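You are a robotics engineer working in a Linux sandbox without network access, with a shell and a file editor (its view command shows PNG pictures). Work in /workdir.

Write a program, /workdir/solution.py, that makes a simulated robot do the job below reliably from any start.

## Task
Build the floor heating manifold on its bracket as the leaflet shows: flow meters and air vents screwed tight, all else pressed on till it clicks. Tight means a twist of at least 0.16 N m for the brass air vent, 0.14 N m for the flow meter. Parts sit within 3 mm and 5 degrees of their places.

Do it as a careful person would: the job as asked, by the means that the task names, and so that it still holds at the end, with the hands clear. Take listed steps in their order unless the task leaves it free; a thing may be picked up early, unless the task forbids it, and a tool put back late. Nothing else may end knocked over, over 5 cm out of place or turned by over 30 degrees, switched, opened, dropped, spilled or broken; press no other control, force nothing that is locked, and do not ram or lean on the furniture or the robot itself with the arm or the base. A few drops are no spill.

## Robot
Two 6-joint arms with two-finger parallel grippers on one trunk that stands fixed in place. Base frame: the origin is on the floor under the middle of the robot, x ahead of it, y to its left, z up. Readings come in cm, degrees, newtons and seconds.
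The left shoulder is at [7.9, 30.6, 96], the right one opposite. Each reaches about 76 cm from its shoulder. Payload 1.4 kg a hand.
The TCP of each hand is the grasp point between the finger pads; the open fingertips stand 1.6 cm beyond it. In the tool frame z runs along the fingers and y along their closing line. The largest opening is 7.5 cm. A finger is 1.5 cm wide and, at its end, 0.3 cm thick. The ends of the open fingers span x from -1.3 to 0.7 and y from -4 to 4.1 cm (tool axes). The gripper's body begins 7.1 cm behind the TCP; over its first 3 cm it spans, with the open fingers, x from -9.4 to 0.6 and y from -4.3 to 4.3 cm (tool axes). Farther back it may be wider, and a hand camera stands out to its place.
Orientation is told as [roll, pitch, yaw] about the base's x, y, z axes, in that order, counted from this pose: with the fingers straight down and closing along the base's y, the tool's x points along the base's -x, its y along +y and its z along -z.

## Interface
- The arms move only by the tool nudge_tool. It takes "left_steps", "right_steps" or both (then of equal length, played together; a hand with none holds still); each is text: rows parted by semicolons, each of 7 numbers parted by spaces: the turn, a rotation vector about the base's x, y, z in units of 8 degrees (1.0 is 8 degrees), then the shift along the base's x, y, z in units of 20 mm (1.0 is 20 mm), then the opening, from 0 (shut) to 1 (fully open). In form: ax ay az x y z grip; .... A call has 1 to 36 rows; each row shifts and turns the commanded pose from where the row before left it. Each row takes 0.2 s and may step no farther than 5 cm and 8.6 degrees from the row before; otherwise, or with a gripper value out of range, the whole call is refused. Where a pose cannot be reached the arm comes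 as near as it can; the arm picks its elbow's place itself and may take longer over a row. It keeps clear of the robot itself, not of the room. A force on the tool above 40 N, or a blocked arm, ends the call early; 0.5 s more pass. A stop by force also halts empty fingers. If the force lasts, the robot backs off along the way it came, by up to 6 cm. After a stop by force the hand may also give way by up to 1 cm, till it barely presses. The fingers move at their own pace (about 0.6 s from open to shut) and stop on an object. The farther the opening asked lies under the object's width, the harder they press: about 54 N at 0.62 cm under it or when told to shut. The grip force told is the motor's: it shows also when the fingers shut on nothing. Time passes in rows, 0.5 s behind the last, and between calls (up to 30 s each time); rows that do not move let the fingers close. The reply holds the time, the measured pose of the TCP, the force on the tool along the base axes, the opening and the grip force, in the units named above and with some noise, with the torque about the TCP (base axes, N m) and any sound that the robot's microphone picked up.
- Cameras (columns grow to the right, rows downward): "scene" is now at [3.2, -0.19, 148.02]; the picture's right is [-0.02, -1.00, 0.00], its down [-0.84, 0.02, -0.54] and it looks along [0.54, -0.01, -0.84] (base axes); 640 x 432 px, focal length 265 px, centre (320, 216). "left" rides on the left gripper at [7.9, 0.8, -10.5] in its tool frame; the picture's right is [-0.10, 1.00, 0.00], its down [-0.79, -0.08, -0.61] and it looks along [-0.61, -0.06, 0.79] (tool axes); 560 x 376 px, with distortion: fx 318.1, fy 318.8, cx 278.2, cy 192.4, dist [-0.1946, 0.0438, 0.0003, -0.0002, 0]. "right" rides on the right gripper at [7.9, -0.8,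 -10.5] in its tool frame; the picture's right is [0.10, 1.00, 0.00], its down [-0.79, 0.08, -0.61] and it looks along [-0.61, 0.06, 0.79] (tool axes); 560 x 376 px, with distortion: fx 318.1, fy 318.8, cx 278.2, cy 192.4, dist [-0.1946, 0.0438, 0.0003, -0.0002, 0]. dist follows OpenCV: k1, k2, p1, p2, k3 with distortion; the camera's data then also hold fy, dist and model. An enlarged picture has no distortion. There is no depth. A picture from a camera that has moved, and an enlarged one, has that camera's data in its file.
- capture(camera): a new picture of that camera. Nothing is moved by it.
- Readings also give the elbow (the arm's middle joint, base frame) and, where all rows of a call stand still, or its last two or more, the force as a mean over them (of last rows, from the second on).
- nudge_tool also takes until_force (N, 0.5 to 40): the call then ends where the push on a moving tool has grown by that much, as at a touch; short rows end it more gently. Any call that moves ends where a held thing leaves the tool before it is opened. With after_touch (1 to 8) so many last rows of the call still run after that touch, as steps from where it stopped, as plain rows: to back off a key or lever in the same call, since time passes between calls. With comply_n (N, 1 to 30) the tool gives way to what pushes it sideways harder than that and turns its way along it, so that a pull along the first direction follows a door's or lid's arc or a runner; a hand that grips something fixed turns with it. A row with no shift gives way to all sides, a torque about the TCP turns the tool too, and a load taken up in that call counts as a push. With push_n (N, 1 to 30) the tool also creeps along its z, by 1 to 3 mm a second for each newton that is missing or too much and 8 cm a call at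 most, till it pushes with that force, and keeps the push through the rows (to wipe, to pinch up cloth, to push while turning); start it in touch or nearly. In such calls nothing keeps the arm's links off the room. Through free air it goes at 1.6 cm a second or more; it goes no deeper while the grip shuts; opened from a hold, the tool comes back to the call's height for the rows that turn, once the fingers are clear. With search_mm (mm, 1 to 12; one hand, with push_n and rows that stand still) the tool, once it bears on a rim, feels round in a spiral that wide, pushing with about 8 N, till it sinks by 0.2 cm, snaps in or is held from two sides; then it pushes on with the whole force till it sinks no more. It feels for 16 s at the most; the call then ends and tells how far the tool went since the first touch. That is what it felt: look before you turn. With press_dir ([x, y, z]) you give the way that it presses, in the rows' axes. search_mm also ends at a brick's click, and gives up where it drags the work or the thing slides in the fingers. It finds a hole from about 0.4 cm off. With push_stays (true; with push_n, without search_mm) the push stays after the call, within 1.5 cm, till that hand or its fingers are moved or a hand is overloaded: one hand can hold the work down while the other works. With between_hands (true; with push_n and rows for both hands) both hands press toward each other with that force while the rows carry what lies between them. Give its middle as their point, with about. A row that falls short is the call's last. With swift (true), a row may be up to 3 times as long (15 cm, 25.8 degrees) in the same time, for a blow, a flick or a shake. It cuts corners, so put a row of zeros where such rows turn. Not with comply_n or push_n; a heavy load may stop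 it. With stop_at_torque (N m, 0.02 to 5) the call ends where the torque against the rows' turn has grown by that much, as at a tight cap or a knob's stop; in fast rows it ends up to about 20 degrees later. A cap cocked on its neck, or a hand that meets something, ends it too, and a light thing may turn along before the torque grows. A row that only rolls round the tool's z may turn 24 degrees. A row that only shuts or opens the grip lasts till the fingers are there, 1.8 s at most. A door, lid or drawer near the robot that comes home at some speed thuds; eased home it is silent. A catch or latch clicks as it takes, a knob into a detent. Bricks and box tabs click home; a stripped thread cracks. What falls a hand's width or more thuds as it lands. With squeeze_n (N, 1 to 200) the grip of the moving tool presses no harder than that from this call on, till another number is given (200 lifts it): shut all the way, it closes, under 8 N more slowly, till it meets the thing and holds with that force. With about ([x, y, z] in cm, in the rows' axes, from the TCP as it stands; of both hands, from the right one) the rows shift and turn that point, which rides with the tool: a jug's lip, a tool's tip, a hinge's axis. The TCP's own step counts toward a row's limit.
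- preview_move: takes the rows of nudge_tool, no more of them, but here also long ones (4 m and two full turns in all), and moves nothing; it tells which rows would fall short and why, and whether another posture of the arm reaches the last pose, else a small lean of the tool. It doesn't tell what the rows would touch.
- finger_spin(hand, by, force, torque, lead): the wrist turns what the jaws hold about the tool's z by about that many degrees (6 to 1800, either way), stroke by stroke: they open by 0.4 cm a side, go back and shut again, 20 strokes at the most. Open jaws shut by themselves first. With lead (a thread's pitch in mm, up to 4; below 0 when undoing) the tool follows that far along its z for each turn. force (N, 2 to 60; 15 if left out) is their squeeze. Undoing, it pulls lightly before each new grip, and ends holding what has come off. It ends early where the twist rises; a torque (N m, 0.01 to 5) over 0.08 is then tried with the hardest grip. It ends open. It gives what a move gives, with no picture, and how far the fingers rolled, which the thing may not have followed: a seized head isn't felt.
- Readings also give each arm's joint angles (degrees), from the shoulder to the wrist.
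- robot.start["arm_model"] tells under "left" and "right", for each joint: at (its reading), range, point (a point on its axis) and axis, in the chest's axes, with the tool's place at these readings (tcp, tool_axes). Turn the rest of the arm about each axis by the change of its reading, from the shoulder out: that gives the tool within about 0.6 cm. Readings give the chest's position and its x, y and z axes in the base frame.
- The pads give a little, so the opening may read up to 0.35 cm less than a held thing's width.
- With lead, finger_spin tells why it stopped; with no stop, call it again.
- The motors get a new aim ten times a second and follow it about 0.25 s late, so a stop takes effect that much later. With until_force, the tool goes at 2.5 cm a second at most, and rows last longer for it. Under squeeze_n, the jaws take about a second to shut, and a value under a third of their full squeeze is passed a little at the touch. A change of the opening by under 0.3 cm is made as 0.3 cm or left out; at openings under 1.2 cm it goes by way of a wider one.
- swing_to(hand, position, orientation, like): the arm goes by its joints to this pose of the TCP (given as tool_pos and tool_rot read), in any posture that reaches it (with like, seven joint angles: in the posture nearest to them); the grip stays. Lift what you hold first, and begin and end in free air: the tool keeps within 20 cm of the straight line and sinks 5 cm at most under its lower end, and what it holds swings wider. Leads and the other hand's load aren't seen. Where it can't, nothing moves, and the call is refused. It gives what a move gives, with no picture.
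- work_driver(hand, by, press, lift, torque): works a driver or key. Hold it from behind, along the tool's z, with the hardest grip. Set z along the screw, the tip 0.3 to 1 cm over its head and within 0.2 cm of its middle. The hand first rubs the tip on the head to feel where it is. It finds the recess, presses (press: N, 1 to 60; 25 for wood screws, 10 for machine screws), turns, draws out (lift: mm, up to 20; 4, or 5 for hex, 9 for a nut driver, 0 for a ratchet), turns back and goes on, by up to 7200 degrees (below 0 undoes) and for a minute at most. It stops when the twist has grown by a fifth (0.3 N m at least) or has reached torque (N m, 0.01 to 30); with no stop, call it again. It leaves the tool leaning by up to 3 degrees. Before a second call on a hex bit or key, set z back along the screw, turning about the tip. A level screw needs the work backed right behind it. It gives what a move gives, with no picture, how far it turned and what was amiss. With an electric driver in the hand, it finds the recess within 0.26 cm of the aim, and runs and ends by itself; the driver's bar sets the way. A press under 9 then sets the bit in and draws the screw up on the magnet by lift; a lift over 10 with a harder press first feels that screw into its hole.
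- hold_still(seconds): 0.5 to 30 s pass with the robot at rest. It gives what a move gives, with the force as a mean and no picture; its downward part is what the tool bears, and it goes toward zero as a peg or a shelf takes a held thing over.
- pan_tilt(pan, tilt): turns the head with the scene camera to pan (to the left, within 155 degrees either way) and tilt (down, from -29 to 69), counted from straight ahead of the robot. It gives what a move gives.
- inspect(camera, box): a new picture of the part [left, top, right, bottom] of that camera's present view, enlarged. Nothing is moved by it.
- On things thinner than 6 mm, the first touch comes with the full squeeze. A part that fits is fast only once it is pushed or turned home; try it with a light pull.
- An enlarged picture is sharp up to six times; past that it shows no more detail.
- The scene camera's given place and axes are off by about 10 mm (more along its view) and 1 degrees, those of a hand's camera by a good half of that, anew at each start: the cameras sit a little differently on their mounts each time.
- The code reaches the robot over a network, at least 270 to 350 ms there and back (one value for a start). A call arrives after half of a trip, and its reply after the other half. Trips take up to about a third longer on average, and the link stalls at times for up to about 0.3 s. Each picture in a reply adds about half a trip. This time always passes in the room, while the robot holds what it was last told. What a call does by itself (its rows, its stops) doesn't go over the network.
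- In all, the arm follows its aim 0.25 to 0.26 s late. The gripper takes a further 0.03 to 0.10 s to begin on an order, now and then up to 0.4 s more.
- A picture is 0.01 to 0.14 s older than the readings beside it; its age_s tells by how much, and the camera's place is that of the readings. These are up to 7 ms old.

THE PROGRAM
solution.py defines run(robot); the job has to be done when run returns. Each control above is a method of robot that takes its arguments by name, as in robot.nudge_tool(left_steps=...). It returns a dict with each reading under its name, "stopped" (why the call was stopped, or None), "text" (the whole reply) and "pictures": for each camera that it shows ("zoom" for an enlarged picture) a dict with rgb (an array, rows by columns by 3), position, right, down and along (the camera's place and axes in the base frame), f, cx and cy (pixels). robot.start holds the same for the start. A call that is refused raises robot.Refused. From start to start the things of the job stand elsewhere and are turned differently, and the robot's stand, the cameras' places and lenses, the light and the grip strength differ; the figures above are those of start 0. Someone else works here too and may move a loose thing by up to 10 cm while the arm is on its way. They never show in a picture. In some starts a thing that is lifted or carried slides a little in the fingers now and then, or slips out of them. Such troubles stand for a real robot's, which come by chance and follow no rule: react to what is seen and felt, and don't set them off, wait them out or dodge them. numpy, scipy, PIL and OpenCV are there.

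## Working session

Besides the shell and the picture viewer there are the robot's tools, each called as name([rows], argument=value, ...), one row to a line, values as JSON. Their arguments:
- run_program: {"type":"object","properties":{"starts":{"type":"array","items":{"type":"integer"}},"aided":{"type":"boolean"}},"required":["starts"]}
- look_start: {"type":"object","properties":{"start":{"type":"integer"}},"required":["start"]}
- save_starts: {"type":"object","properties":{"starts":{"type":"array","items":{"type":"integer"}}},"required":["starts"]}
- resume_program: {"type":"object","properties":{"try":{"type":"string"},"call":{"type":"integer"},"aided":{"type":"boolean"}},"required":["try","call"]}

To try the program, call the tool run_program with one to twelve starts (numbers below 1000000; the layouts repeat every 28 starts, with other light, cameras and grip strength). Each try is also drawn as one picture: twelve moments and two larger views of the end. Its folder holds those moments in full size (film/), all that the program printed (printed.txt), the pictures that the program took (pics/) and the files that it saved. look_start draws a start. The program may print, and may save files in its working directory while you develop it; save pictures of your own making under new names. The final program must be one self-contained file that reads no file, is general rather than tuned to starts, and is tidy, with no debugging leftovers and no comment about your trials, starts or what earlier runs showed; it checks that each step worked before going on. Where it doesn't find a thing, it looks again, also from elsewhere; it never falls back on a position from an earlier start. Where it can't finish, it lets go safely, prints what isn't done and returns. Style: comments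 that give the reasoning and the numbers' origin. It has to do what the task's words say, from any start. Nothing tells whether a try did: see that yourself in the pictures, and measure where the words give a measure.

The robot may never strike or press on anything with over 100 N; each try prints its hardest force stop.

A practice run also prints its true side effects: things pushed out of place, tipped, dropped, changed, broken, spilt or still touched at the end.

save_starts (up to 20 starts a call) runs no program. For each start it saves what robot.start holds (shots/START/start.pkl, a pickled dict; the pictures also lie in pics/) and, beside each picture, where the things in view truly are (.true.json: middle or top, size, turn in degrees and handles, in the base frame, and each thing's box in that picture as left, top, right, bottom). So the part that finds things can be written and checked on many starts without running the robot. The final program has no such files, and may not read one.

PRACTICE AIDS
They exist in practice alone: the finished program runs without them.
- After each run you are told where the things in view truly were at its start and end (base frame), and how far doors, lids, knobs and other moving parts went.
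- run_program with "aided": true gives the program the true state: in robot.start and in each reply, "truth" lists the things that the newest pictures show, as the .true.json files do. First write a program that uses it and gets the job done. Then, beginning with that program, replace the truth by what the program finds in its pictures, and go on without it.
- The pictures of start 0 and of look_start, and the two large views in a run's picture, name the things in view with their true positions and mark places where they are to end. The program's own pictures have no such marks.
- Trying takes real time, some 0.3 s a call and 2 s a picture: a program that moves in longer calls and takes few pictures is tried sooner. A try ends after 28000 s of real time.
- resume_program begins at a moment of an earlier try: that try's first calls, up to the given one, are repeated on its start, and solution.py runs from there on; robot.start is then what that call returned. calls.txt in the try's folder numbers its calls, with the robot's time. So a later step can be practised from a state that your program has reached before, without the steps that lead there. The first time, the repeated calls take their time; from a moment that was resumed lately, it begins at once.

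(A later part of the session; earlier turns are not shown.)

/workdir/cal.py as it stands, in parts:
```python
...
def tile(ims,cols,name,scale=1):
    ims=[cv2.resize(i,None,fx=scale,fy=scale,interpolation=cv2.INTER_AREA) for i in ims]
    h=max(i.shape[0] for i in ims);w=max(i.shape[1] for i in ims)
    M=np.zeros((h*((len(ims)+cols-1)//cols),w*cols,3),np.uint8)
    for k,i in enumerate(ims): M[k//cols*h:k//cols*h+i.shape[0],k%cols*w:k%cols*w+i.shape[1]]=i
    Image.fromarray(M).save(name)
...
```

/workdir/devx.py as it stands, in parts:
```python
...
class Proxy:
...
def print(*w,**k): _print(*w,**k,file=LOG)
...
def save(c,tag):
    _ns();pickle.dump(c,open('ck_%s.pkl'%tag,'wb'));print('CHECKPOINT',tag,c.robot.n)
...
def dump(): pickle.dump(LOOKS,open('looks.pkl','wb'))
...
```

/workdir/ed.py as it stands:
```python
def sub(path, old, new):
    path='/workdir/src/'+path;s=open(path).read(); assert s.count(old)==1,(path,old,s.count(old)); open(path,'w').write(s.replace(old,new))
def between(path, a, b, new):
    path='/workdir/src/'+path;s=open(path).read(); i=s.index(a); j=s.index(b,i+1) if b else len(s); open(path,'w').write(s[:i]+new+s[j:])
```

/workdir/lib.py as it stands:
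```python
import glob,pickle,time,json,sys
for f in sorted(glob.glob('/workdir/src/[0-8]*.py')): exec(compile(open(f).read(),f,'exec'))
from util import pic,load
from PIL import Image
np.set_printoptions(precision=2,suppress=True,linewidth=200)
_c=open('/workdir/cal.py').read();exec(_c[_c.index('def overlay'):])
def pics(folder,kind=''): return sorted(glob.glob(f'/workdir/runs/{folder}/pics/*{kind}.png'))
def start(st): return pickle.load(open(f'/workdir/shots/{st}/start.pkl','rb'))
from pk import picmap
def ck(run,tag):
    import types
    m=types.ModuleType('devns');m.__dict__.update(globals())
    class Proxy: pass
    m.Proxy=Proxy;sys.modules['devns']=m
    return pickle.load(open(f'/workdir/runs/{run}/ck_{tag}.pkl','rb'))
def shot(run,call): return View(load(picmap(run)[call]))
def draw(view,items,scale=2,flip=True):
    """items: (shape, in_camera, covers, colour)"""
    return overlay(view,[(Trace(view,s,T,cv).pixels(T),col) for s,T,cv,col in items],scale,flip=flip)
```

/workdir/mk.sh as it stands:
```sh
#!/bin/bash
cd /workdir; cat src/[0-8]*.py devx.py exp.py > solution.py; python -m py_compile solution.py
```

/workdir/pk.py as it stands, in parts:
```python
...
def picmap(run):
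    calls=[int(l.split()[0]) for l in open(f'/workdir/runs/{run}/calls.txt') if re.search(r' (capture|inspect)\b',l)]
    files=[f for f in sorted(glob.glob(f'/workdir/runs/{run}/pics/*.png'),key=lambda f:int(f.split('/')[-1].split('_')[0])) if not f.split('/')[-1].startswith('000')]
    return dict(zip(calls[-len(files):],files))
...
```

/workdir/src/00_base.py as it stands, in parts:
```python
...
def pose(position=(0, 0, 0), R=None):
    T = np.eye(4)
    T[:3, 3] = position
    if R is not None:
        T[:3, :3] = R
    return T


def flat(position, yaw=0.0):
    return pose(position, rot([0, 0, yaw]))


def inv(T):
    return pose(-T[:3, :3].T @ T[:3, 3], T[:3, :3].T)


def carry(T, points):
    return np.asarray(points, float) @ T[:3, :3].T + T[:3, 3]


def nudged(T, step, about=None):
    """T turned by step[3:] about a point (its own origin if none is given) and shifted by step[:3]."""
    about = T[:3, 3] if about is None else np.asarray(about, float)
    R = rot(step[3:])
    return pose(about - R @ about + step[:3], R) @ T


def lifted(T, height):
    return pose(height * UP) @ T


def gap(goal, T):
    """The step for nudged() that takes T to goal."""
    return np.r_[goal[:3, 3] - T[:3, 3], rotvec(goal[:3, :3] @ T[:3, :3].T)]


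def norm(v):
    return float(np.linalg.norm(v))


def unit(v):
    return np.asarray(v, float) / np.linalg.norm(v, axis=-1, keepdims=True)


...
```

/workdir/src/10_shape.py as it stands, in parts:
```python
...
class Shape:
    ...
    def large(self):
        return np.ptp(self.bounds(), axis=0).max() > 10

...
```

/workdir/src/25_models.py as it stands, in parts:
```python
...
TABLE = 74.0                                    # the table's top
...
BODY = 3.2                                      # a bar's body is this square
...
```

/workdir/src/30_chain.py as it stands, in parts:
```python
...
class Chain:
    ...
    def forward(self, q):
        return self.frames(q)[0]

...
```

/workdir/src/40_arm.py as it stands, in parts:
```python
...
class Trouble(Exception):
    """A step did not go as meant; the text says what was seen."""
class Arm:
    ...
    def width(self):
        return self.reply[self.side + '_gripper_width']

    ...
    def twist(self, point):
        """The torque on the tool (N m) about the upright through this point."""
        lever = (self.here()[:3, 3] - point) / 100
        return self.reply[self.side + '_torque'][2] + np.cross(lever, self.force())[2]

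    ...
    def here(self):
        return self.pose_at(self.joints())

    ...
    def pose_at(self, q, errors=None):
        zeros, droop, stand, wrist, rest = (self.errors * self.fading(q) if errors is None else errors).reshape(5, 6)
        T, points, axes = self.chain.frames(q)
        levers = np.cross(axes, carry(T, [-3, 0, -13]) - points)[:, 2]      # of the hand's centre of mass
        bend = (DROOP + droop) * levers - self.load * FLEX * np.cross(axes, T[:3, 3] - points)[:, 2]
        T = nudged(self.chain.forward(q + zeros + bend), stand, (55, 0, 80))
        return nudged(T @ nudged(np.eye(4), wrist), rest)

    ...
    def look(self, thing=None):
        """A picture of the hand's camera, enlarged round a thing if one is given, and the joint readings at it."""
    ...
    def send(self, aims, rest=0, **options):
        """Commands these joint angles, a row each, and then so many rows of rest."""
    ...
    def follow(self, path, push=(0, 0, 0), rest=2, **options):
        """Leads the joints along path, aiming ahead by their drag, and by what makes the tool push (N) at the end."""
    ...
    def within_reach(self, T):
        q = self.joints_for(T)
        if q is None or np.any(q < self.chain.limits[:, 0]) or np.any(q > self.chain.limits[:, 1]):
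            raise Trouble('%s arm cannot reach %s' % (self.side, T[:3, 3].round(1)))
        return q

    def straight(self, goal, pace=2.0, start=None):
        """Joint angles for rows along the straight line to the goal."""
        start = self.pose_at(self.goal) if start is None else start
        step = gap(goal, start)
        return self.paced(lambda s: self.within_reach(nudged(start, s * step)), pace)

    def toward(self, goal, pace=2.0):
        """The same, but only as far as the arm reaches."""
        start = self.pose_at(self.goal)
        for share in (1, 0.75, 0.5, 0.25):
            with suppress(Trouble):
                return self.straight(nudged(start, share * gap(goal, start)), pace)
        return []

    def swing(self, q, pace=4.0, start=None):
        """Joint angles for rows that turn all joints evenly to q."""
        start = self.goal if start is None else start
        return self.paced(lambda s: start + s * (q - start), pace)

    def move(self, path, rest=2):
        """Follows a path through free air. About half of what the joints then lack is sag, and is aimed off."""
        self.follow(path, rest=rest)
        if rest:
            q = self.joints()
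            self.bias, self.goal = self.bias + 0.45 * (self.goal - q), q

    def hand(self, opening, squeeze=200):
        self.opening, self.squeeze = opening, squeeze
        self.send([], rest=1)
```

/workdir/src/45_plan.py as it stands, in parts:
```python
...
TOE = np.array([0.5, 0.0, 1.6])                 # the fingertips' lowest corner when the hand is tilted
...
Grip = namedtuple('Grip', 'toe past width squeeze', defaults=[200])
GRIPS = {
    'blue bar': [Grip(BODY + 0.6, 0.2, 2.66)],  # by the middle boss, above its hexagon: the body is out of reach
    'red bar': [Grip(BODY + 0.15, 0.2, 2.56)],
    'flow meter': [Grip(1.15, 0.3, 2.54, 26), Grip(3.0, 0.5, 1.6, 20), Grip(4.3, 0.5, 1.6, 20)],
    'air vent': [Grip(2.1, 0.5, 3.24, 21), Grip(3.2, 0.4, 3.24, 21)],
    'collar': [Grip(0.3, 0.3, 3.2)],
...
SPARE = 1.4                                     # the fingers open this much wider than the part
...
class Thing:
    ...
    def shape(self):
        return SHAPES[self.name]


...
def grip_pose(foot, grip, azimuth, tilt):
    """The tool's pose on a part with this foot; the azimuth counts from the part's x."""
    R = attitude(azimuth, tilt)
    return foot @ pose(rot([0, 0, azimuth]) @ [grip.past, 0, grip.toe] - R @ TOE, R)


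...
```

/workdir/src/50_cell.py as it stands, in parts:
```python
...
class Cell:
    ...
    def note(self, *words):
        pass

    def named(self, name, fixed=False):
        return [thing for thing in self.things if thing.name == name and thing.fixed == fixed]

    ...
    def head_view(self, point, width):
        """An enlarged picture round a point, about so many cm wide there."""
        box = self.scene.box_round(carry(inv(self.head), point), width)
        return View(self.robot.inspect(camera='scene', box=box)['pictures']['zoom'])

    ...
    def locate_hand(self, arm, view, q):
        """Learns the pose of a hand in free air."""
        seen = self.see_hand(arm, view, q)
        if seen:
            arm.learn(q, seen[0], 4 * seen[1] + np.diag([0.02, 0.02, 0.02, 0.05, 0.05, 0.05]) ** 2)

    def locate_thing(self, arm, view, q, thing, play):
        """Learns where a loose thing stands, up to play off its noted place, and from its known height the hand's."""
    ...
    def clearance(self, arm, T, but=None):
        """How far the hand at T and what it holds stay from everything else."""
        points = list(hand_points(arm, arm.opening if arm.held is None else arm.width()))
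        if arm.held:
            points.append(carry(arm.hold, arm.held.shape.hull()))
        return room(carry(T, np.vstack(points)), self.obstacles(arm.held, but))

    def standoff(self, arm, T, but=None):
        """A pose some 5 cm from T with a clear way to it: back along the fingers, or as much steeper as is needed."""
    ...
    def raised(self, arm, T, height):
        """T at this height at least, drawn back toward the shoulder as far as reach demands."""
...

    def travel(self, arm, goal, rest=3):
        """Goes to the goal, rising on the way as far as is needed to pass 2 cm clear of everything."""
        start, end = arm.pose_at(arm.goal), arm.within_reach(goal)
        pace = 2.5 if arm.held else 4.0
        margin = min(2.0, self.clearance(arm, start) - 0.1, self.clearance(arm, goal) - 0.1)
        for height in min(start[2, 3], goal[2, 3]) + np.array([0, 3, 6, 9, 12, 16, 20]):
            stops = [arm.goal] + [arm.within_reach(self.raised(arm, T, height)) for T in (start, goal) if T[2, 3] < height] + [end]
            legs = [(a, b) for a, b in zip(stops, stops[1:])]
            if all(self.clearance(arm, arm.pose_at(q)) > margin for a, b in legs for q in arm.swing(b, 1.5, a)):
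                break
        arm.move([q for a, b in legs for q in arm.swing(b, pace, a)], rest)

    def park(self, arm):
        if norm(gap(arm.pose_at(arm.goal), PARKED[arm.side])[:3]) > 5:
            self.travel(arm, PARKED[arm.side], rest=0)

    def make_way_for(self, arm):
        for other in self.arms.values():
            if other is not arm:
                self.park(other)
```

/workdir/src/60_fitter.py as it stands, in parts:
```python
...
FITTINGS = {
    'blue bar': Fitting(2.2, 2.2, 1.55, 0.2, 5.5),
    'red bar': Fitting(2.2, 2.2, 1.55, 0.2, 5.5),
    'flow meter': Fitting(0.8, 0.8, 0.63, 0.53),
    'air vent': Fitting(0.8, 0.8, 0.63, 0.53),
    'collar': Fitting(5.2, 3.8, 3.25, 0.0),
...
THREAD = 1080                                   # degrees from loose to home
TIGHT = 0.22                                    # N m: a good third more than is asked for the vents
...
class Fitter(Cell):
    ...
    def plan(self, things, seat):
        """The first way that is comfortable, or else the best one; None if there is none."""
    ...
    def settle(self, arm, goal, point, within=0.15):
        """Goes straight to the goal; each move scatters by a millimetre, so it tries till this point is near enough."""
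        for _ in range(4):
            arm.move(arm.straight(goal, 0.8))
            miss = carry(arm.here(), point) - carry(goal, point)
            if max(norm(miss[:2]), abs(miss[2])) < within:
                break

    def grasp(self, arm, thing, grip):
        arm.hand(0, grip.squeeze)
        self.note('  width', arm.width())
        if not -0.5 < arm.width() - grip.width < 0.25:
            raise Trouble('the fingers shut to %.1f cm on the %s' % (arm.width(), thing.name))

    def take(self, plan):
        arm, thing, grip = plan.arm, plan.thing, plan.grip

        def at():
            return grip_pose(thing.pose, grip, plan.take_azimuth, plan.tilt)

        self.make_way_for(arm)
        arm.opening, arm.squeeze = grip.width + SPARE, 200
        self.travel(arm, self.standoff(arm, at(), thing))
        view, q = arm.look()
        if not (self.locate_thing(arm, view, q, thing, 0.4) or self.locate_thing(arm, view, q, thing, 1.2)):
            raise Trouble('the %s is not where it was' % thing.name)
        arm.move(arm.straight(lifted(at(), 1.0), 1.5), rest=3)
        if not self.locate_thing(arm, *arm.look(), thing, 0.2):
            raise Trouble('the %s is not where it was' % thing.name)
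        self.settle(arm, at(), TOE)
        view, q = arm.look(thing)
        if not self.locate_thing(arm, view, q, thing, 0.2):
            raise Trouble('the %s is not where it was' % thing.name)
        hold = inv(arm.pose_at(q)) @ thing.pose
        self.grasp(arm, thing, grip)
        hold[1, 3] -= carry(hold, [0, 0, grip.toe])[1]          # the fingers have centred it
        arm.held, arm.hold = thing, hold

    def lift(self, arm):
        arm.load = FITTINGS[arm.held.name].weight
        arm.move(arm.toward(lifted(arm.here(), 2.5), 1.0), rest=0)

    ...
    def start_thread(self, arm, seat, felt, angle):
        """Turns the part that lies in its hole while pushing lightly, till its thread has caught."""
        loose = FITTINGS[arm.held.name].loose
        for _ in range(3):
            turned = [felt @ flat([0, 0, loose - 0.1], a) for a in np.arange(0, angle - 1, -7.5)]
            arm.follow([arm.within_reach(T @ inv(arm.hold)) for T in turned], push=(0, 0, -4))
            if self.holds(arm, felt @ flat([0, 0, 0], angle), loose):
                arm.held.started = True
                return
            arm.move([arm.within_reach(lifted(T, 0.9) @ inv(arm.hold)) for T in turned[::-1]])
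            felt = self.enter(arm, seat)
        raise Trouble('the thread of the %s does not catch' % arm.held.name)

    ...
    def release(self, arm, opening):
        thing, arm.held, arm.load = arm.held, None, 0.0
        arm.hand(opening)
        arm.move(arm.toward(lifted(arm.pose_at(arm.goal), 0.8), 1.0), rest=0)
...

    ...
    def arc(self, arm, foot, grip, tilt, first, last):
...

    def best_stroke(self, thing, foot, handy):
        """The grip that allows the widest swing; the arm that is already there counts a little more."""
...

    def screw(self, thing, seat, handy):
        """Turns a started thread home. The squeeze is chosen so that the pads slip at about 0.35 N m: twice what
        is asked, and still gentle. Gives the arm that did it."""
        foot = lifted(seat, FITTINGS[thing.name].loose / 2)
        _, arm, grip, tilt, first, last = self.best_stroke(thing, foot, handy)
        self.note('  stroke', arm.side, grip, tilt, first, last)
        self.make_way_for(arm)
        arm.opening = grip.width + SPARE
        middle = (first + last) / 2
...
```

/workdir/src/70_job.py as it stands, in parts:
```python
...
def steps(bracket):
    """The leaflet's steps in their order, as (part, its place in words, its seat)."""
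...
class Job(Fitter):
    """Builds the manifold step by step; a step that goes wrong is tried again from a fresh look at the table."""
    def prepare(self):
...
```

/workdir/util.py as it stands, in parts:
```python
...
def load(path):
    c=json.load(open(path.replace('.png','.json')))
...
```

```bash
cd /workdir; cat ed.py; python - <<'E'
import json,glob
fs=sorted(glob.glob('runs/027_start6/pics/*.json'));print(len(fs),fs[-3:])
import pickle
from lib import *
c=ck('027_start6','11')
L=pickle.load(open('runs/027_start6/looks.pkl','rb'))
for t in L[-1]['truth'][:3]: print(t)
E
sed -n 1,30p pk.py; cat util.py
```

```text
def sub(path, old, new):
    path='/workdir/src/'+path;s=open(path).read(); assert s.count(old)==1,(path,old,s.count(old)); open(path,'w').write(s.replace(old,new))
def between(path, a, b, new):
    path='/workdir/src/'+path;s=open(path).read(); i=s.index(a); j=s.index(b,i+1) if b else len(s); open(path,'w').write(s[:i]+new+s[j:])
142 ['runs/027_start6/pics/597_zoom.json', 'runs/027_start6/pics/598_zoom.json', 'runs/027_start6/pics/599_zoom.json']
{'name': 'red flow bar', 'centre': [62.5, -0.8, 84.3], 'size': [30.9, 3.5, 7.1], 'yaw': -90.0, 'tilt': 0, 'foot_top_z': [80.7, 87.8]}
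{'name': 'blue return bar', 'centre': [52.5, -0.8, 80.3], 'size': [30.9, 3.5, 7.1], 'yaw': -90.0, 'tilt': 0, 'foot_top_z': [76.7, 83.8]}
{'name': 'flow meter', 'centre': [68.9, -24.3, 78.6], 'size': [2.6, 2.6, 6.4], 'yaw': -94.0, 'tilt': 0, 'foot_top_z': [75.4, 81.8]}
"""pk.py run_folder cols scale call... : montage of the pictures taken by these calls (hand pictures turned upright)"""
import sys,glob,re,numpy as np,cv2
from PIL import Image
def picmap(run):
    calls=[int(l.split()[0]) for l in open(f'/workdir/runs/{run}/calls.txt') if re.search(r' (capture|inspect)\b',l)]
    files=[f for f in sorted(glob.glob(f'/workdir/runs/{run}/pics/*.png'),key=lambda f:int(f.split('/')[-1].split('_')[0])) if not f.split('/')[-1].startswith('000')]
    return dict(zip(calls[-len(files):],files))
if __name__=='__main__':
    run,cols,scale=sys.argv[1],int(sys.argv[2]),float(sys.argv[3]);m=picmap(run);ims=[]
    for a in sys.argv[4:]:
        r=run
        if ':' in a: r,a=a.split(':');m=picmap(r)
        f=m[int(a)];im=np.array(Image.open(f).convert('RGB'))
        if 'left' in f or 'right' in f: im=im[::-1,::-1]
        im=cv2.resize(np.clip(im*1.25,0,255).astype(np.uint8),None,fx=scale,fy=scale,interpolation=cv2.INTER_AREA if scale<1 else cv2.INTER_CUBIC)
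        cv2.putText(im,a,(4,16),0,.55,(255,255,0),2);ims.append(im)
    h=max(i.shape[0] for i in ims);w=max(i.shape[1] for i in ims)
    M=np.zeros((h*((len(ims)+cols-1)//cols),w*cols,3),np.uint8)
    for k,i in enumerate(ims): M[k//cols*h:k//cols*h+i.shape[0],k%cols*w:k%cols*w+i.shape[1]]=i
    Image.fromarray(M).save('/workdir/tmp/m.png')
import json,cv2,numpy as np,glob,pickle
from PIL import Image
def load(path):
    c=json.load(open(path.replace('.png','.json')))
    for k in ('position','right','down','along'): c[k]=np.array(c[k],float)
    c['rgb']=np.array(Image.open(path).convert('RGB'))
    return c
def pic(run,n):
    return load(glob.glob(f'/workdir/runs/{run:03d}_*/pics/{n:03d}_*.png')[0])
def ray(c,u,v):
    if 'dist' in c:
        x,y=cv2.undistortPoints(np.array([[[u,v]]],float),np.array([[c['f'],0,c['cx']],[0,c['fy'],c['cy']],[0,0,1]]),np.array(c['dist'],float))[0,0]
    else: x,y=(u-c['cx'])/c['f'],(v-c['cy'])/c['f']
    return c['along']+x*c['right']+y*c['down']
def onz(c,u,v,z):
    d=ray(c,u,v);return c['position']+d*(z-c['position'][2])/d[2]
```

```bash
cd /workdir; git init -q 2>/dev/null; cat > .gitignore <<'E'
runs
shots
pics
tmp
start0
__pycache__
E
git add -A >/dev/null 2>&1; git -c user.name=me -c user.email=me@x commit -qm "state before drop recovery" ; 
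python - <<'E'
from ed import *
# --- screw: final plain stroke
between('60_fitter.py','    def screw(self',None,'''    def turn(self, thing, foot, stroke, last, **options):
        """Grips a part, swings round it to the azimuth last and lets go. Gives the azimuth reached, and whether
        the twist stopped the swing."""
        _, arm, grip, tilt, first, _ = stroke
        self.settle(arm, grip_pose(foot, grip, first, tilt), TOE, 0.25)
        self.grasp(arm, thing, grip)
        stopped = False
        try:
            arm.follow(self.arc(arm, foot, grip, tilt, first, last), **options)
        except Trouble as trouble:
            if 'torque' not in str(trouble):
                raise
            stopped = True
        reached = np.degrees(np.arctan2(*(inv(foot) @ arm.here())[1::-1, 2]))
        self.note('  turned', first - reached, stopped, arm.twist(foot[:3, 3]), arm.width())
        arm.hand(grip.width + SPARE)
        return reached, stopped

    def screw(self, thing, seat, handy):
        """Turns a started thread home, till two strokes running are stopped by the twist. Gives the arm that did it."""
        foot = lifted(seat, FITTINGS[thing.name].loose / 2)
        _, arm, grip, tilt, first, last = stroke = self.best_stroke(thing, foot, handy)
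        self.note('  stroke', arm.side, grip, tilt, first, last)
        self.make_way_for(arm)
        arm.opening = grip.width + SPARE
        middle = (first + last) / 2
        self.travel(arm, self.standoff(arm, grip_pose(foot, grip, middle, tilt), thing))
        self.locate_hand(arm, *arm.look())
        arm.move(arm.straight(grip_pose(lifted(foot, 0.8), grip, middle, tilt), 1.5))
        self.locate_hand(arm, *arm.look())
        arm.move(self.arc(arm, lifted(foot, 0.8), grip, tilt, middle, first))
        self.locate_hand(arm, *arm.look())
        turned, stops = 0, 0
        while stops < 2:
            if turned > 1.5 * THREAD:
                raise Trouble('the %s does not get tight' % thing.name)
            reached, stopped = self.turn(thing, foot, stroke, last, stop_at_torque=TIGHT)
            turned, stops = turned + max(first - reached, 20), stops + 1 if stopped else 0
            arm.move(self.arc(arm, foot, grip, tilt, reached, first), rest=0)
        # A stop lets the hand recoil, which may ease the thread. So the last stroke is a plain one: its squeeze
        # lets the pads slip at about 0.35 N m, twice what is asked and still gentle.
        reached, _ = self.turn(thing, foot, stroke, max(last, first - 35))
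        arm.move(self.arc(arm, foot, grip, tilt, reached, middle), rest=0)
        self.release(arm, grip.width + SPARE)
        return arm
''')
sub('45_plan.py',"Grip(1.15, 0.3, 2.54, 26)","Grip(1.15, 0.3, 2.54, 28)")
sub('45_plan.py',"[Grip(2.1, 0.5, 3.24, 21), Grip(3.2, 0.4, 3.24, 21)]","[Grip(2.1, 0.5, 3.24, 27), Grip(3.2, 0.4, 3.24, 27)]")
sub('45_plan.py',"Grip(BODY + 0.6, 0.2, 2.66)],  #","Grip(BODY + 0.7, 0.2, 2.66)],  #")
# --- take: look till the toe is right
between('60_fitter.py',"        self.settle(arm, at(), TOE)\n        view, q = arm.look(thing)","        hold = inv(arm.pose_at(q))",'''        for _ in range(3):
            self.settle(arm, at(), TOE)
            view, q = arm.look(thing)
            if not self.locate_thing(arm, view, q, thing, 0.2):
                raise Trouble('the %s is not where it was' % thing.name)
            miss = carry(arm.pose_at(q), TOE) - carry(at(), TOE)
            if norm(miss[:2]) < 0.25 and abs(miss[2]) < 0.17:
                break
''')
# --- travel split
between('50_cell.py','    def travel(self','    def park(','''    def route(self, arm, goal):
        """Joint angles for rows to the goal that rise on the way as far as is needed to pass 2 cm clear of everything."""
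        start, end = arm.pose_at(arm.goal), arm.within_reach(goal)
        margin = min(2.0, self.clearance(arm, start) - 0.1, self.clearance(arm, goal) - 0.1)
        for height in min(start[2, 3], goal[2, 3]) + np.array([0, 3, 6, 9, 12, 16, 20]):
            stops = [arm.goal] + [arm.within_reach(self.raised(arm, T, height)) for T in (start, goal) if T[2, 3] < height] + [end]
            legs = list(zip(stops, stops[1:]))
            if all(self.clearance(arm, arm.pose_at(q)) > margin for a, b in legs for q in arm.swing(b, 1.5, a)):
                break
        return [q for a, b in legs for q in arm.swing(b, 2.5 if arm.held else 4.0, a)]

    def travel(self, arm, goal, rest=3):
        arm.move(self.route(arm, goal), rest)

''')
E
cat >> devx.py <<'E'
class Seq:
    def __init__(s,v): s.v=list(v)
    def __truediv__(s,o): return s.v.pop(0)/o
def emulate_drop(c,arm,goal,rng,tumble=None):
    """lets go early in the travel, the hand tipped a little so that the part tumbles"""
    path=c.route(arm,goal);k=min(int(rng.integers(3,9)),len(path)-2);path=path[:k+2]
    tumble=rng.choice([0,15,30,45]) if tumble is None else tumble
    if arm.held.shape.large(): tumble=min(tumble,15)
    ax=unit(np.r_[rng.normal(size=2),0])
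    for sgn in (1,-1,0):
        try:
            p2=[arm.within_reach(nudged(lifted(arm.pose_at(q),1.0*abs(sgn)*min(i/k,1)),np.r_[0,0,0,sgn*tumble*ax*min(i/k,1)])) for i,q in enumerate(path)]
            if sgn==0 or all(c.clearance(arm,arm.pose_at(q))>0.3 for q in p2[1:]): break
        except Trouble: pass
    w=min(arm.width()+2,7.5);name=arm.held.name
    aims=[q+arm.bias for q in p2]
    n=0;T=arm.chain.forward(arm.aim);ops=[]
    for i,a in enumerate(aims):
        st=gap(arm.chain.forward(a),T);T=arm.chain.forward(a);ops+=[0 if i<k-1 else w]*(int(max(norm(st[:3])/4.9,norm(st[3:])/8.5))+1)
    print('EMULATED DROP',name,'from',(arm.pose_at(p2[k])@arm.hold)[:3,3],'tumble',sgn*tumble)
    arm.opening=Seq(ops+[w]*9);arm.goal=p2[-1]
    try: arm.send(aims,rest=3)
    except Trouble as t: print('   (',t,')')
    arm.load=0.0;arm.opening=w
    arm.hand(0,arm.squeeze)
    raise Trouble('%s arm stopped: the held thing left the tool (emulated)'%arm.side)
E
cat > exp.py <<'E'
def run(robot):
    try: go(robot)
    finally: dump()
def go(robot):
    rb=Proxy(robot);c=Job(rb);c.prepare();save(c,'prep')
    rng=np.random.default_rng(int(abs(c.things[-1].pose[0,3])*1000))
    out=[]
    def shots(tag):
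        for a in c.arms.values(): c.park(a)
        for y in (24,-5,-34):
            c.head_view([52,y,TABLE],58);out.append(dict(tag=tag,call=rb.n,truth=rb.truth,head=c.head,cast=c.cast))
        pickle.dump(out,open('drops.pkl','wb'))
    shots('start')
    for i in (int(rng.integers(2)),2,3,5,7,8,10,11,13+int(rng.integers(2))):
        name,where,seat=c.steps[i]
        seat=lifted(seat,3)
        try:
            things=c.named(name);plan=things and c.plan(things,seat)
            if not plan: print('no plan',name);continue
            c.take(plan);c.lift(plan.arm);arm=plan.arm
            try: emulate_drop(c,arm,lifted(seat@flat([0,0,0],plan.set_azimuth-plan.take_azimuth),FITTINGS[name].clear)@inv(arm.hold),rng)
            except Trouble as t: print(t)
            arm.held=None;arm.hand(4);arm.move(arm.toward(lifted(arm.pose_at(arm.goal),5)),rest=0)
            c.things.remove(plan.thing)
        except Trouble as t:
            print('TROUBLE',t)
            for a in c.arms.values():
                a.held=None;a.load=0;a.hand(6);a.move(a.toward(lifted(a.pose_at(a.goal),5)),rest=0)
        shots(name);save(c,str(i))
E
./mk.sh
```

```text
bash: git: command not found
```

run_program(starts=[0,3,7,9,10,12,14,17], aided=true)

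```text
start 0: the program ran to its end; ended at 336 s after 175 calls; force stops 0; side effects: none; picture: runs/028_start0/film.png
truly, at the start (base frame, cm): red flow bar middle [49.3, 28.2, 78.3], turned 23.0 degrees; blue return bar middle [52.4, 20.8, 78.3], turned 23.0 degrees; flow meter middle [68.7, -28.8, 78.6], turned -97.0 degrees; flow meter middle [68.0, -34.7, 78.6], turned -97.0 degrees; flow meter middle [67.2, -40.7, 78.6], turned -97.0 degrees; red locking collar middle [45.2, 4.8, 74.9], turned -81.0 degrees; red locking collar middle [41.5, -7.4, 74.9], turned -108.0 degrees; red locking collar middle [44.7, -14.5, 74.9], turned -66.0 degrees; brass air vent middle [62.7, -28.1, 78.3], turned -97.0 degrees; brass air vent middle [61.3, -40.0, 78.3], turned -97.0 degrees; white valve head middle [44.8, -20.9, 76.7], turned -63.0 degrees; white valve head middle [46.9, -34.9, 76.7], turned -100.0 degrees; white valve head middle [43.7, -44.6, 76.7], turned -88.0 degrees; red thermometer middle [56.2, -27.3, 75.8], turned -97.0 degrees; blue thermometer middle [54.8, -39.2, 75.8], turned -97.0 degrees; bar rest middle [51.5, 24.8, 75.3], turned -67.0 degrees
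truly, at the end (base frame, cm):

start 3: the program ran to its end; ended at 361 s after 184 calls; force stops 0; side effects: none; picture: runs/028_start3/film.png
truly, at the start (base frame, cm): red flow bar middle [51.9, 24.3, 78.3], turned 2.0 degrees; blue return bar middle [52.2, 16.3, 78.3], turned 2.0 degrees; flow meter middle [59.1, -31.5, 78.6], turned -75.0 degrees; flow meter middle [60.7, -37.3, 78.6], turned -75.0 degrees; flow meter middle [62.2, -43.0, 78.6], turned -75.0 degrees; red locking collar middle [40.1, 1.6, 74.9], turned -99.0 degrees; red locking collar middle [40.2, -7.5, 74.9], turned -72.0 degrees; red locking collar middle [39.7, -15.8, 74.9], turned -67.0 degrees; brass air vent middle [53.3, -33.0, 78.3], turned -75.0 degrees; brass air vent middle [56.4, -44.6, 78.3], turned -75.0 degrees; white valve head middle [35.7, -22.1, 76.7], turned -92.0 degrees; white valve head middle [38.9, -29.1, 76.7], turned -70.0 degrees; white valve head middle [36.6, -39.1, 76.7], turned -72.0 degrees; red thermometer middle [47.0, -34.7, 75.8], turned -75.0 degrees; blue thermometer middle [50.2, -46.3, 75.8], turned -75.0 degrees; bar rest middle [52.8, 20.4, 75.3], turned -88.0 degrees
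truly, at the end (base frame, cm): red flow bar middle [51.7, 23.8, 78.3], turned 2.0 degrees; blue return bar middle [52.2, 16.3, 78.3], turned 2.0 degrees; flow meter middle [57.3, -33.1, 77.4], turned -49.0 degrees; flow meter middle [64.9, -38.8, 76.7], turned -122.0 degrees; flow meter middle [62.2, -43.0, 78.6], turned -75.0 degrees; red locking collar middle [41.7, 1.2, 75.7], turned -80.0 degrees; red locking collar middle [40.2, -7.5, 74.9], turned -72.0 degrees; red locking collar middle [49.4, -18.1, 76.1], turned 9.0 degrees; brass air vent middle [53.8, -31.7, 79.1], turned -72.0 degrees; brass air vent middle [56.4, -44.6, 78.3], turned -75.0 degrees; white valve head middle [40.4, -20.9, 76.7], turned -91.0 degrees; white valve head middle [38.9, -29.1, 76.7], turned -70.0 degrees; white valve head middle [37.0, -44.7, 76.0], turned -1.0 degrees; red thermometer middle [47.0, -34.7, 75.8], turned -75.0 degrees; blue thermometer middle [50.0, -46.3, 75.8], turned -87.0 degrees; drilled parts block middle [54.6, -38.9, 75.1], turned -75.0 degrees

start 7: the program ran to its end; ended at 361 s after 183 calls; force stops 0; side effects: none; picture: runs/028_start7/film.png
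truly, at the start (base frame, cm): red flow bar middle [48.5, 21.2, 78.3], turned 4.0 degrees; blue return bar middle [49.0, 13.2, 78.3], turned 4.0 degrees; flow meter middle [66.2, -32.8, 78.6], turned -105.0 degrees; flow meter middle [64.6, -38.6, 78.6], turned -105.0 degrees; flow meter middle [63.1, -44.4, 78.6], turned -105.0 degrees; red locking collar middle [46.2, 1.0, 74.9], turned -59.0 degrees; red locking collar middle [45.6, -7.5, 74.9], turned -102.0 degrees; red locking collar middle [39.5, -3.9, 74.9], turned -86.0 degrees; brass air vent middle [60.4, -31.3, 78.3], turned -105.0 degrees; brass air vent middle [57.3, -42.9, 78.3], turned -105.0 degrees; white valve head middle [43.1, -20.9, 76.7], turned -116.0 degrees; white valve head middle [41.1, -33.7, 76.7], turned -73.0 degrees; white valve head middle [42.4, -40.9, 76.7], turned -87.0 degrees; red thermometer middle [54.1, -29.7, 75.8], turned -105.0 degrees; blue thermometer middle [51.0, -41.3, 75.8], turned -105.0 degrees; bar rest middle [49.5, 17.3, 75.3], turned -86.0 degrees
truly, at the end (base frame, cm): red flow bar middle [47.5, 20.0, 78.3], turned -1.0 degrees; blue return bar middle [49.0, 13.1, 78.3], turned 3.0 degrees; flow meter middle [66.2, -32.8, 78.6], turned -105.0 degrees; flow meter middle [65.6, -36.5, 79.4], turned -100.0 degrees; flow meter middle [70.0, -48.5, 75.2], turned -47.0 degrees; red locking collar middle [46.2, 1.0, 74.9], turned -59.0 degrees; red locking collar middle [47.0, -2.5, 75.6], turned -97.0 degrees; red locking collar middle [42.4, -7.0, 74.9], turned -149.0 degrees; brass air vent middle [60.4, -31.3, 78.3], turned -105.0 degrees; brass air vent middle [62.3, -34.7, 77.9], turned -33.0 degrees; white valve head middle [44.0, -23.2, 76.7],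 turned -113.0 degrees; white valve head middle [41.1, -33.7, 76.7], turned -73.0 degrees; white valve head middle [38.4, -49.7, 76.7], turned 32.0 degrees; red thermometer middle [54.1, -29.6, 75.8], turned -105.0 degrees; blue thermometer middle [52.6, -41.8, 77.5], turned -109.0 degrees; bar rest middle [49.5, 17.3, 75.3], turned -86.0 degrees

start 9: the program ran to its end; ended at 340 s after 170 calls; force stops 0; side effects: none; picture: runs/028_start9/film.png
truly, at the start (base frame, cm): red flow bar middle [55.0, 34.0, 78.3], turned -6.0 degrees; blue return bar middle [54.1, 26.0, 78.3], turned -6.0 degrees; flow meter middle [63.5, -22.8, 78.6], turned -78.0 degrees; flow meter middle [64.8, -28.6, 78.6], turned -78.0 degrees; flow meter middle [66.0, -34.5, 78.6], turned -78.0 degrees; red locking collar middle [42.8, 13.6, 74.9], turned -94.0 degrees; red locking collar middle [44.9, 5.9, 74.9], turned -113.0 degrees; red locking collar middle [46.0, -9.1, 74.9], turned -101.0 degrees; brass air vent middle [57.6, -24.0, 78.3], turned -78.0 degrees; brass air vent middle [60.1, -35.8, 78.3], turned -78.0 degrees; white valve head middle [41.2, -20.8, 76.7], turned -102.0 degrees; white valve head middle [44.3, -29.8, 76.7], turned -86.0 degrees; white valve head middle [41.0, -40.0, 76.7], turned -89.0 degrees; red thermometer middle [51.3, -25.4, 75.8], turned -78.0 degrees; blue thermometer middle [53.8, -37.1, 75.8], turned -78.0 degrees; bar rest middle [55.3, 29.9, 75.3], turned -96.0 degrees
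truly, at the end (base frame, cm): red flow bar middle [54.8, 31.8, 78.9], turned 1.0 degrees; blue return bar middle [54.2, 25.9, 78.3], turned -5.0 degrees; flow meter middle [63.3, -18.6, 75.9], turned 67.0 degrees; flow meter middle [64.8, -28.7, 78.6], turned -78.0 degrees; flow meter middle [70.6, -30.9, 75.9], turned -61.0 degrees; red locking collar middle [45.7, 11.6, 74.9], turned -97.0 degrees; red locking collar middle [40.6, 9.1, 75.7], turned 86.0 degrees; red locking collar middle [46.0, -9.1, 74.9], turned -101.0 degrees; brass air vent middle [59.3, -18.9, 77.1], turned 100.0 degrees; brass air vent middle [60.1, -35.8, 78.3], turned -78.0 degrees; white valve head middle [40.2, -28.8, 76.0], turned -21.0 degrees; white valve head middle [44.3, -29.8, 76.7], turned -86.0 degrees; white valve head middle [41.0, -40.0, 76.7], turned -89.0 degrees; red thermometer middle [51.1, -24.7, 77.5], turned -71.0 degrees; blue thermometer middle [53.8, -37.1, 75.8], turned -78.0 degrees; bar rest middle [55.3, 29.9, 75.3], turned -96.0 degrees

start 10: the program ran to its end; ended at 359 s after 182 calls; force stops 0; side effects: heat meter on the floor; picture: runs/028_start10/film.png
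truly, at the start (base frame, cm): red flow bar middle [55.9, 29.3, 78.3], turned -7.0 degrees; blue return bar middle [54.9, 21.4, 78.3], turned -7.0 degrees; flow meter middle [64.4, -25.8, 78.6], turned -69.0 degrees; flow meter middle [66.5, -31.4, 78.6], turned -69.0 degrees; flow meter middle [68.7, -37.0, 78.6], turned -69.0 degrees; red locking collar middle [44.8, 6.8, 74.9], turned -77.0 degrees; red locking collar middle [46.4, -3.1, 74.9], turned -91.0 degrees; red locking collar middle [44.0, -13.1, 74.9], turned -115.0 degrees; brass air vent middle [58.8, -28.0, 78.3], turned -69.0 degrees; brass air vent middle [63.0, -39.2, 78.3], turned -69.0 degrees; white valve head middle [45.0, -23.4, 76.7], turned -92.0 degrees; white valve head middle [44.7, -30.4, 76.7], turned -100.0 degrees; white valve head middle [45.1, -38.9, 76.7], turned -108.0 degrees; red thermometer middle [52.7, -30.3, 75.8], turned -69.0 degrees; blue thermometer middle [57.0, -41.5, 75.8], turned -69.0 degrees; bar rest middle [56.2, 25.3, 75.3], turned -97.0 degrees
truly, at the end (base frame, cm): red flow bar middle [55.9, 29.4, 78.3], turned -7.0 degrees; blue return bar middle [54.4, 21.2, 78.3], turned -6.0 degrees; flow meter middle [63.0, -24.3, 77.2], turned -132.0 degrees; flow meter middle [63.3, -80.6, 1.2], turned 23.0 degrees; flow meter middle [68.7, -36.3, 78.6], turned -65.0 degrees; red locking collar middle [43.0, -1.5, 74.9], turned 10.0 degrees; red locking collar middle [46.4, -3.3, 74.9], turned -88.0 degrees; red locking collar middle [42.6, -11.2, 74.9], turned -142.0 degrees; brass air vent middle [58.6, -26.0, 79.1], turned -59.0 degrees; brass air vent middle [62.9, -38.6, 78.3], turned -66.0 degrees; white valve head middle [42.8, -23.3, 76.0], turned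 -41.0 degrees; white valve head middle [50.2, -23.3, 76.0], turned 133.0 degrees; white valve head middle [45.1, -38.9, 76.7], turned -108.0 degrees; red thermometer middle [55.5, -27.9, 77.8], turned -61.0 degrees; blue thermometer middle [57.1, -41.1, 75.8], turned -66.0 degrees; bar rest middle [56.2, 25.3, 75.3], turned -97.0 degrees

start 12: the program ran to its end; ended at 313 s after 159 calls; force stops 0; side effects: heat head on the floor; picture: runs/028_start12/film.png
truly, at the start (base frame, cm): red flow bar middle [49.2, 32.1, 78.3], turned -1.0 degrees; blue return bar middle [49.0, 24.1, 78.3], turned -1.0 degrees; flow meter middle [65.9, -25.8, 78.6], turned -88.0 degrees; flow meter middle [66.2, -31.8, 78.6], turned -88.0 degrees; flow meter middle [66.4, -37.8, 78.6], turned -88.0 degrees; red locking collar middle [44.7, 13.1, 74.9], turned -116.0 degrees; red locking collar middle [44.7, 4.8, 74.9], turned -74.0 degrees; red locking collar middle [44.3, -15.8, 74.9], turned -120.0 degrees; brass air vent middle [59.9, -26.0, 78.3], turned -88.0 degrees; brass air vent middle [60.4, -38.0, 78.3], turned -88.0 degrees; white valve head middle [41.4, -23.0, 76.7], turned -88.0 degrees; white valve head middle [46.7, -30.3, 76.7], turned -80.0 degrees; white valve head middle [46.7, -39.4, 76.7], turned -76.0 degrees; red thermometer middle [53.4, -26.3, 75.8], turned -88.0 degrees; blue thermometer middle [53.9, -38.3, 75.8], turned -88.0 degrees; bar rest middle [49.9, 28.1, 75.3], turned -91.0 degrees
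truly, at the end (base frame, cm): red flow bar middle [49.3, 32.1, 78.3], turned -2.0 degrees; blue return bar middle [49.5, 22.8, 78.3], turned -3.0 degrees; flow meter middle [61.8, -19.3, 75.2], turned -75.0 degrees; flow meter middle [66.2, -31.8, 78.6], turned -88.0 degrees; flow meter middle [66.9, -35.3, 79.4], turned -85.0 degrees; red locking collar middle [39.1, 12.7, 75.7], turned -126.0 degrees; red locking collar middle [44.7, 4.8, 74.9], turned -74.0 degrees; red locking collar middle [44.3, -15.8, 74.9], turned -120.0 degrees; brass air vent middle [65.4, -21.2, 76.7], turned -144.0 degrees; brass air vent middle [60.4, -38.0, 78.3], turned -88.0 degrees; white valve head middle [49.1, -19.7, 76.0], turned -102.0 degrees; white valve head middle [46.8, -29.7, 76.7], turned -82.0 degrees; red thermometer middle [53.4, -26.3, 75.8], turned -88.0 degrees; blue thermometer middle [54.7, -38.6, 77.9], turned -88.0 degrees; bar rest middle [49.9, 28.1, 75.3], turned -91.0 degrees

start 14: the program ran to its end; ended at 328 s after 163 calls; force stops 0; side effects: heat meter on the floor; picture: runs/028_start14/film.png
truly, at the start (base frame, cm): red flow bar middle [48.9, 29.2, 78.3], turned 10.0 degrees; blue return bar middle [50.3, 21.3, 78.3], turned 10.0 degrees; flow meter middle [66.5, -29.6, 78.6], turned -101.0 degrees; flow meter middle [65.3, -35.5, 78.6], turned -101.0 degrees; flow meter middle [64.2, -41.4, 78.6], turned -101.0 degrees; red locking collar middle [44.0, 11.6, 74.9], turned -78.0 degrees; red locking collar middle [41.3, 1.5, 74.9], turned -125.0 degrees; red locking collar middle [45.1, -15.2, 74.9], turned -106.0 degrees; brass air vent middle [60.6, -28.5, 78.3], turned -101.0 degrees; brass air vent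 middle [58.3, -40.2, 78.3], turned -101.0 degrees; white valve head middle [43.7, -21.0, 76.7], turned -91.0 degrees; white valve head middle [40.6, -27.2, 76.7], turned -106.0 degrees; white valve head middle [42.7, -40.5, 76.7], turned -102.0 degrees; red thermometer middle [54.2, -27.2, 75.8], turned -101.0 degrees; blue thermometer middle [51.9, -39.0, 75.8], turned -101.0 degrees; bar rest middle [50.3, 25.4, 75.3], turned -80.0 degrees
truly, at the end (base frame, cm): red flow bar middle [48.9, 29.2, 78.3], turned 10.0 degrees; blue return bar middle [51.0, 20.8, 78.3], turned 2.0 degrees; flow meter middle [64.2, -32.8, 77.4], turned 83.0 degrees; flow meter middle [65.3, -35.5, 78.6], turned -101.0 degrees; flow meter middle [94.1, -65.2, 1.2], turned 148.0 degrees; red locking collar middle [45.8, 10.0, 74.9], turned -79.0 degrees; red locking collar middle [41.8, -0.3, 75.7], turned 174.0 degrees; red locking collar middle [45.1, -15.2, 74.9], turned -106.0 degrees; brass air vent middle [60.6, -28.5, 78.3], turned -101.0 degrees; brass air vent middle [59.2, -37.7, 79.1], turned -100.0 degrees; white valve head middle [48.2, -23.8, 76.7], turned -90.0 degrees; white valve head middle [40.6, -27.2, 76.7], turned -106.0 degrees; white valve head middle [42.7, -40.5, 76.7], turned -102.0 degrees; red thermometer middle [54.2, -27.2, 75.8], turned -101.0 degrees; blue thermometer middle [53.3, -36.6, 77.9], turned -96.0 degrees; bar rest middle [50.3, 25.4, 75.3], turned -80.0 degrees

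start 17: the program ran to its end; ended at 330 s after 175 calls; force stops 0; side effects: heat vent on the floor; heat collar on the floor; heat head on the floor; picture: runs/028_start17/film.png
truly, at the start (base frame, cm): red flow bar middle [53.0, 31.8, 78.3], turned 24.0 degrees; blue return bar middle [56.2, 24.5, 78.3], turned 24.0 degrees; flow meter middle [62.9, -21.2, 78.6], turned -75.0 degrees; flow meter middle [64.5, -27.0, 78.6], turned -75.0 degrees; flow meter middle [66.0, -32.8, 78.6], turned -75.0 degrees; red locking collar middle [44.3, 4.1, 74.9], turned -94.0 degrees; red locking collar middle [44.5, -3.1, 74.9], turned -111.0 degrees; red locking collar middle [42.5, -14.9, 74.9], turned -82.0 degrees; brass air vent middle [57.1, -22.8, 78.3], turned -75.0 degrees; brass air vent middle [60.3, -34.3, 78.3], turned -75.0 degrees; white valve head middle [41.1, -20.8, 76.7], turned -79.0 degrees; white valve head middle [42.1, -30.2, 76.7], turned -104.0 degrees; white valve head middle [40.9, -39.6, 76.7], turned -94.0 degrees; red thermometer middle [50.8, -24.5, 75.8], turned -75.0 degrees; blue thermometer middle [54.0, -36.1, 75.8], turned -75.0 degrees; bar rest middle [55.3, 28.5, 75.3], turned -66.0 degrees
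truly, at the end (base frame, cm):
```

```bash
cd /workdir; grep -hE "EMUL|TROUBLE|no plan" runs/028_start*/log.txt | cut -c1-150 | grep -v "^EMUL" ; python - <<'E'
from lib import *
ims=[]
for st in (0,3,7,9,10,12,14,17):
    run=f'028_start{st}';D=pickle.load(open(f'runs/{run}/drops.pkl','rb'));m=picmap(run)
    im=np.array(Image.open(m[D[-1]['call']]).convert('RGB'));print(im.shape)
    ims.append(im[20:400,60:560])
tile(ims,3,'tmp/m.png',1)
E
```

```text
no plan collar
TROUBLE the valve head is not where it was
TROUBLE the valve head is not where it was
TROUBLE the valve head is not where it was
TROUBLE the blue thermometer is not where it was
TROUBLE the valve head is not where it was
(432, 640, 3)
(432, 640, 3)
(432, 640, 3)
(432, 640, 3)
(432, 640, 3)
(432, 640, 3)
(432, 640, 3)
(432, 640, 3)
```

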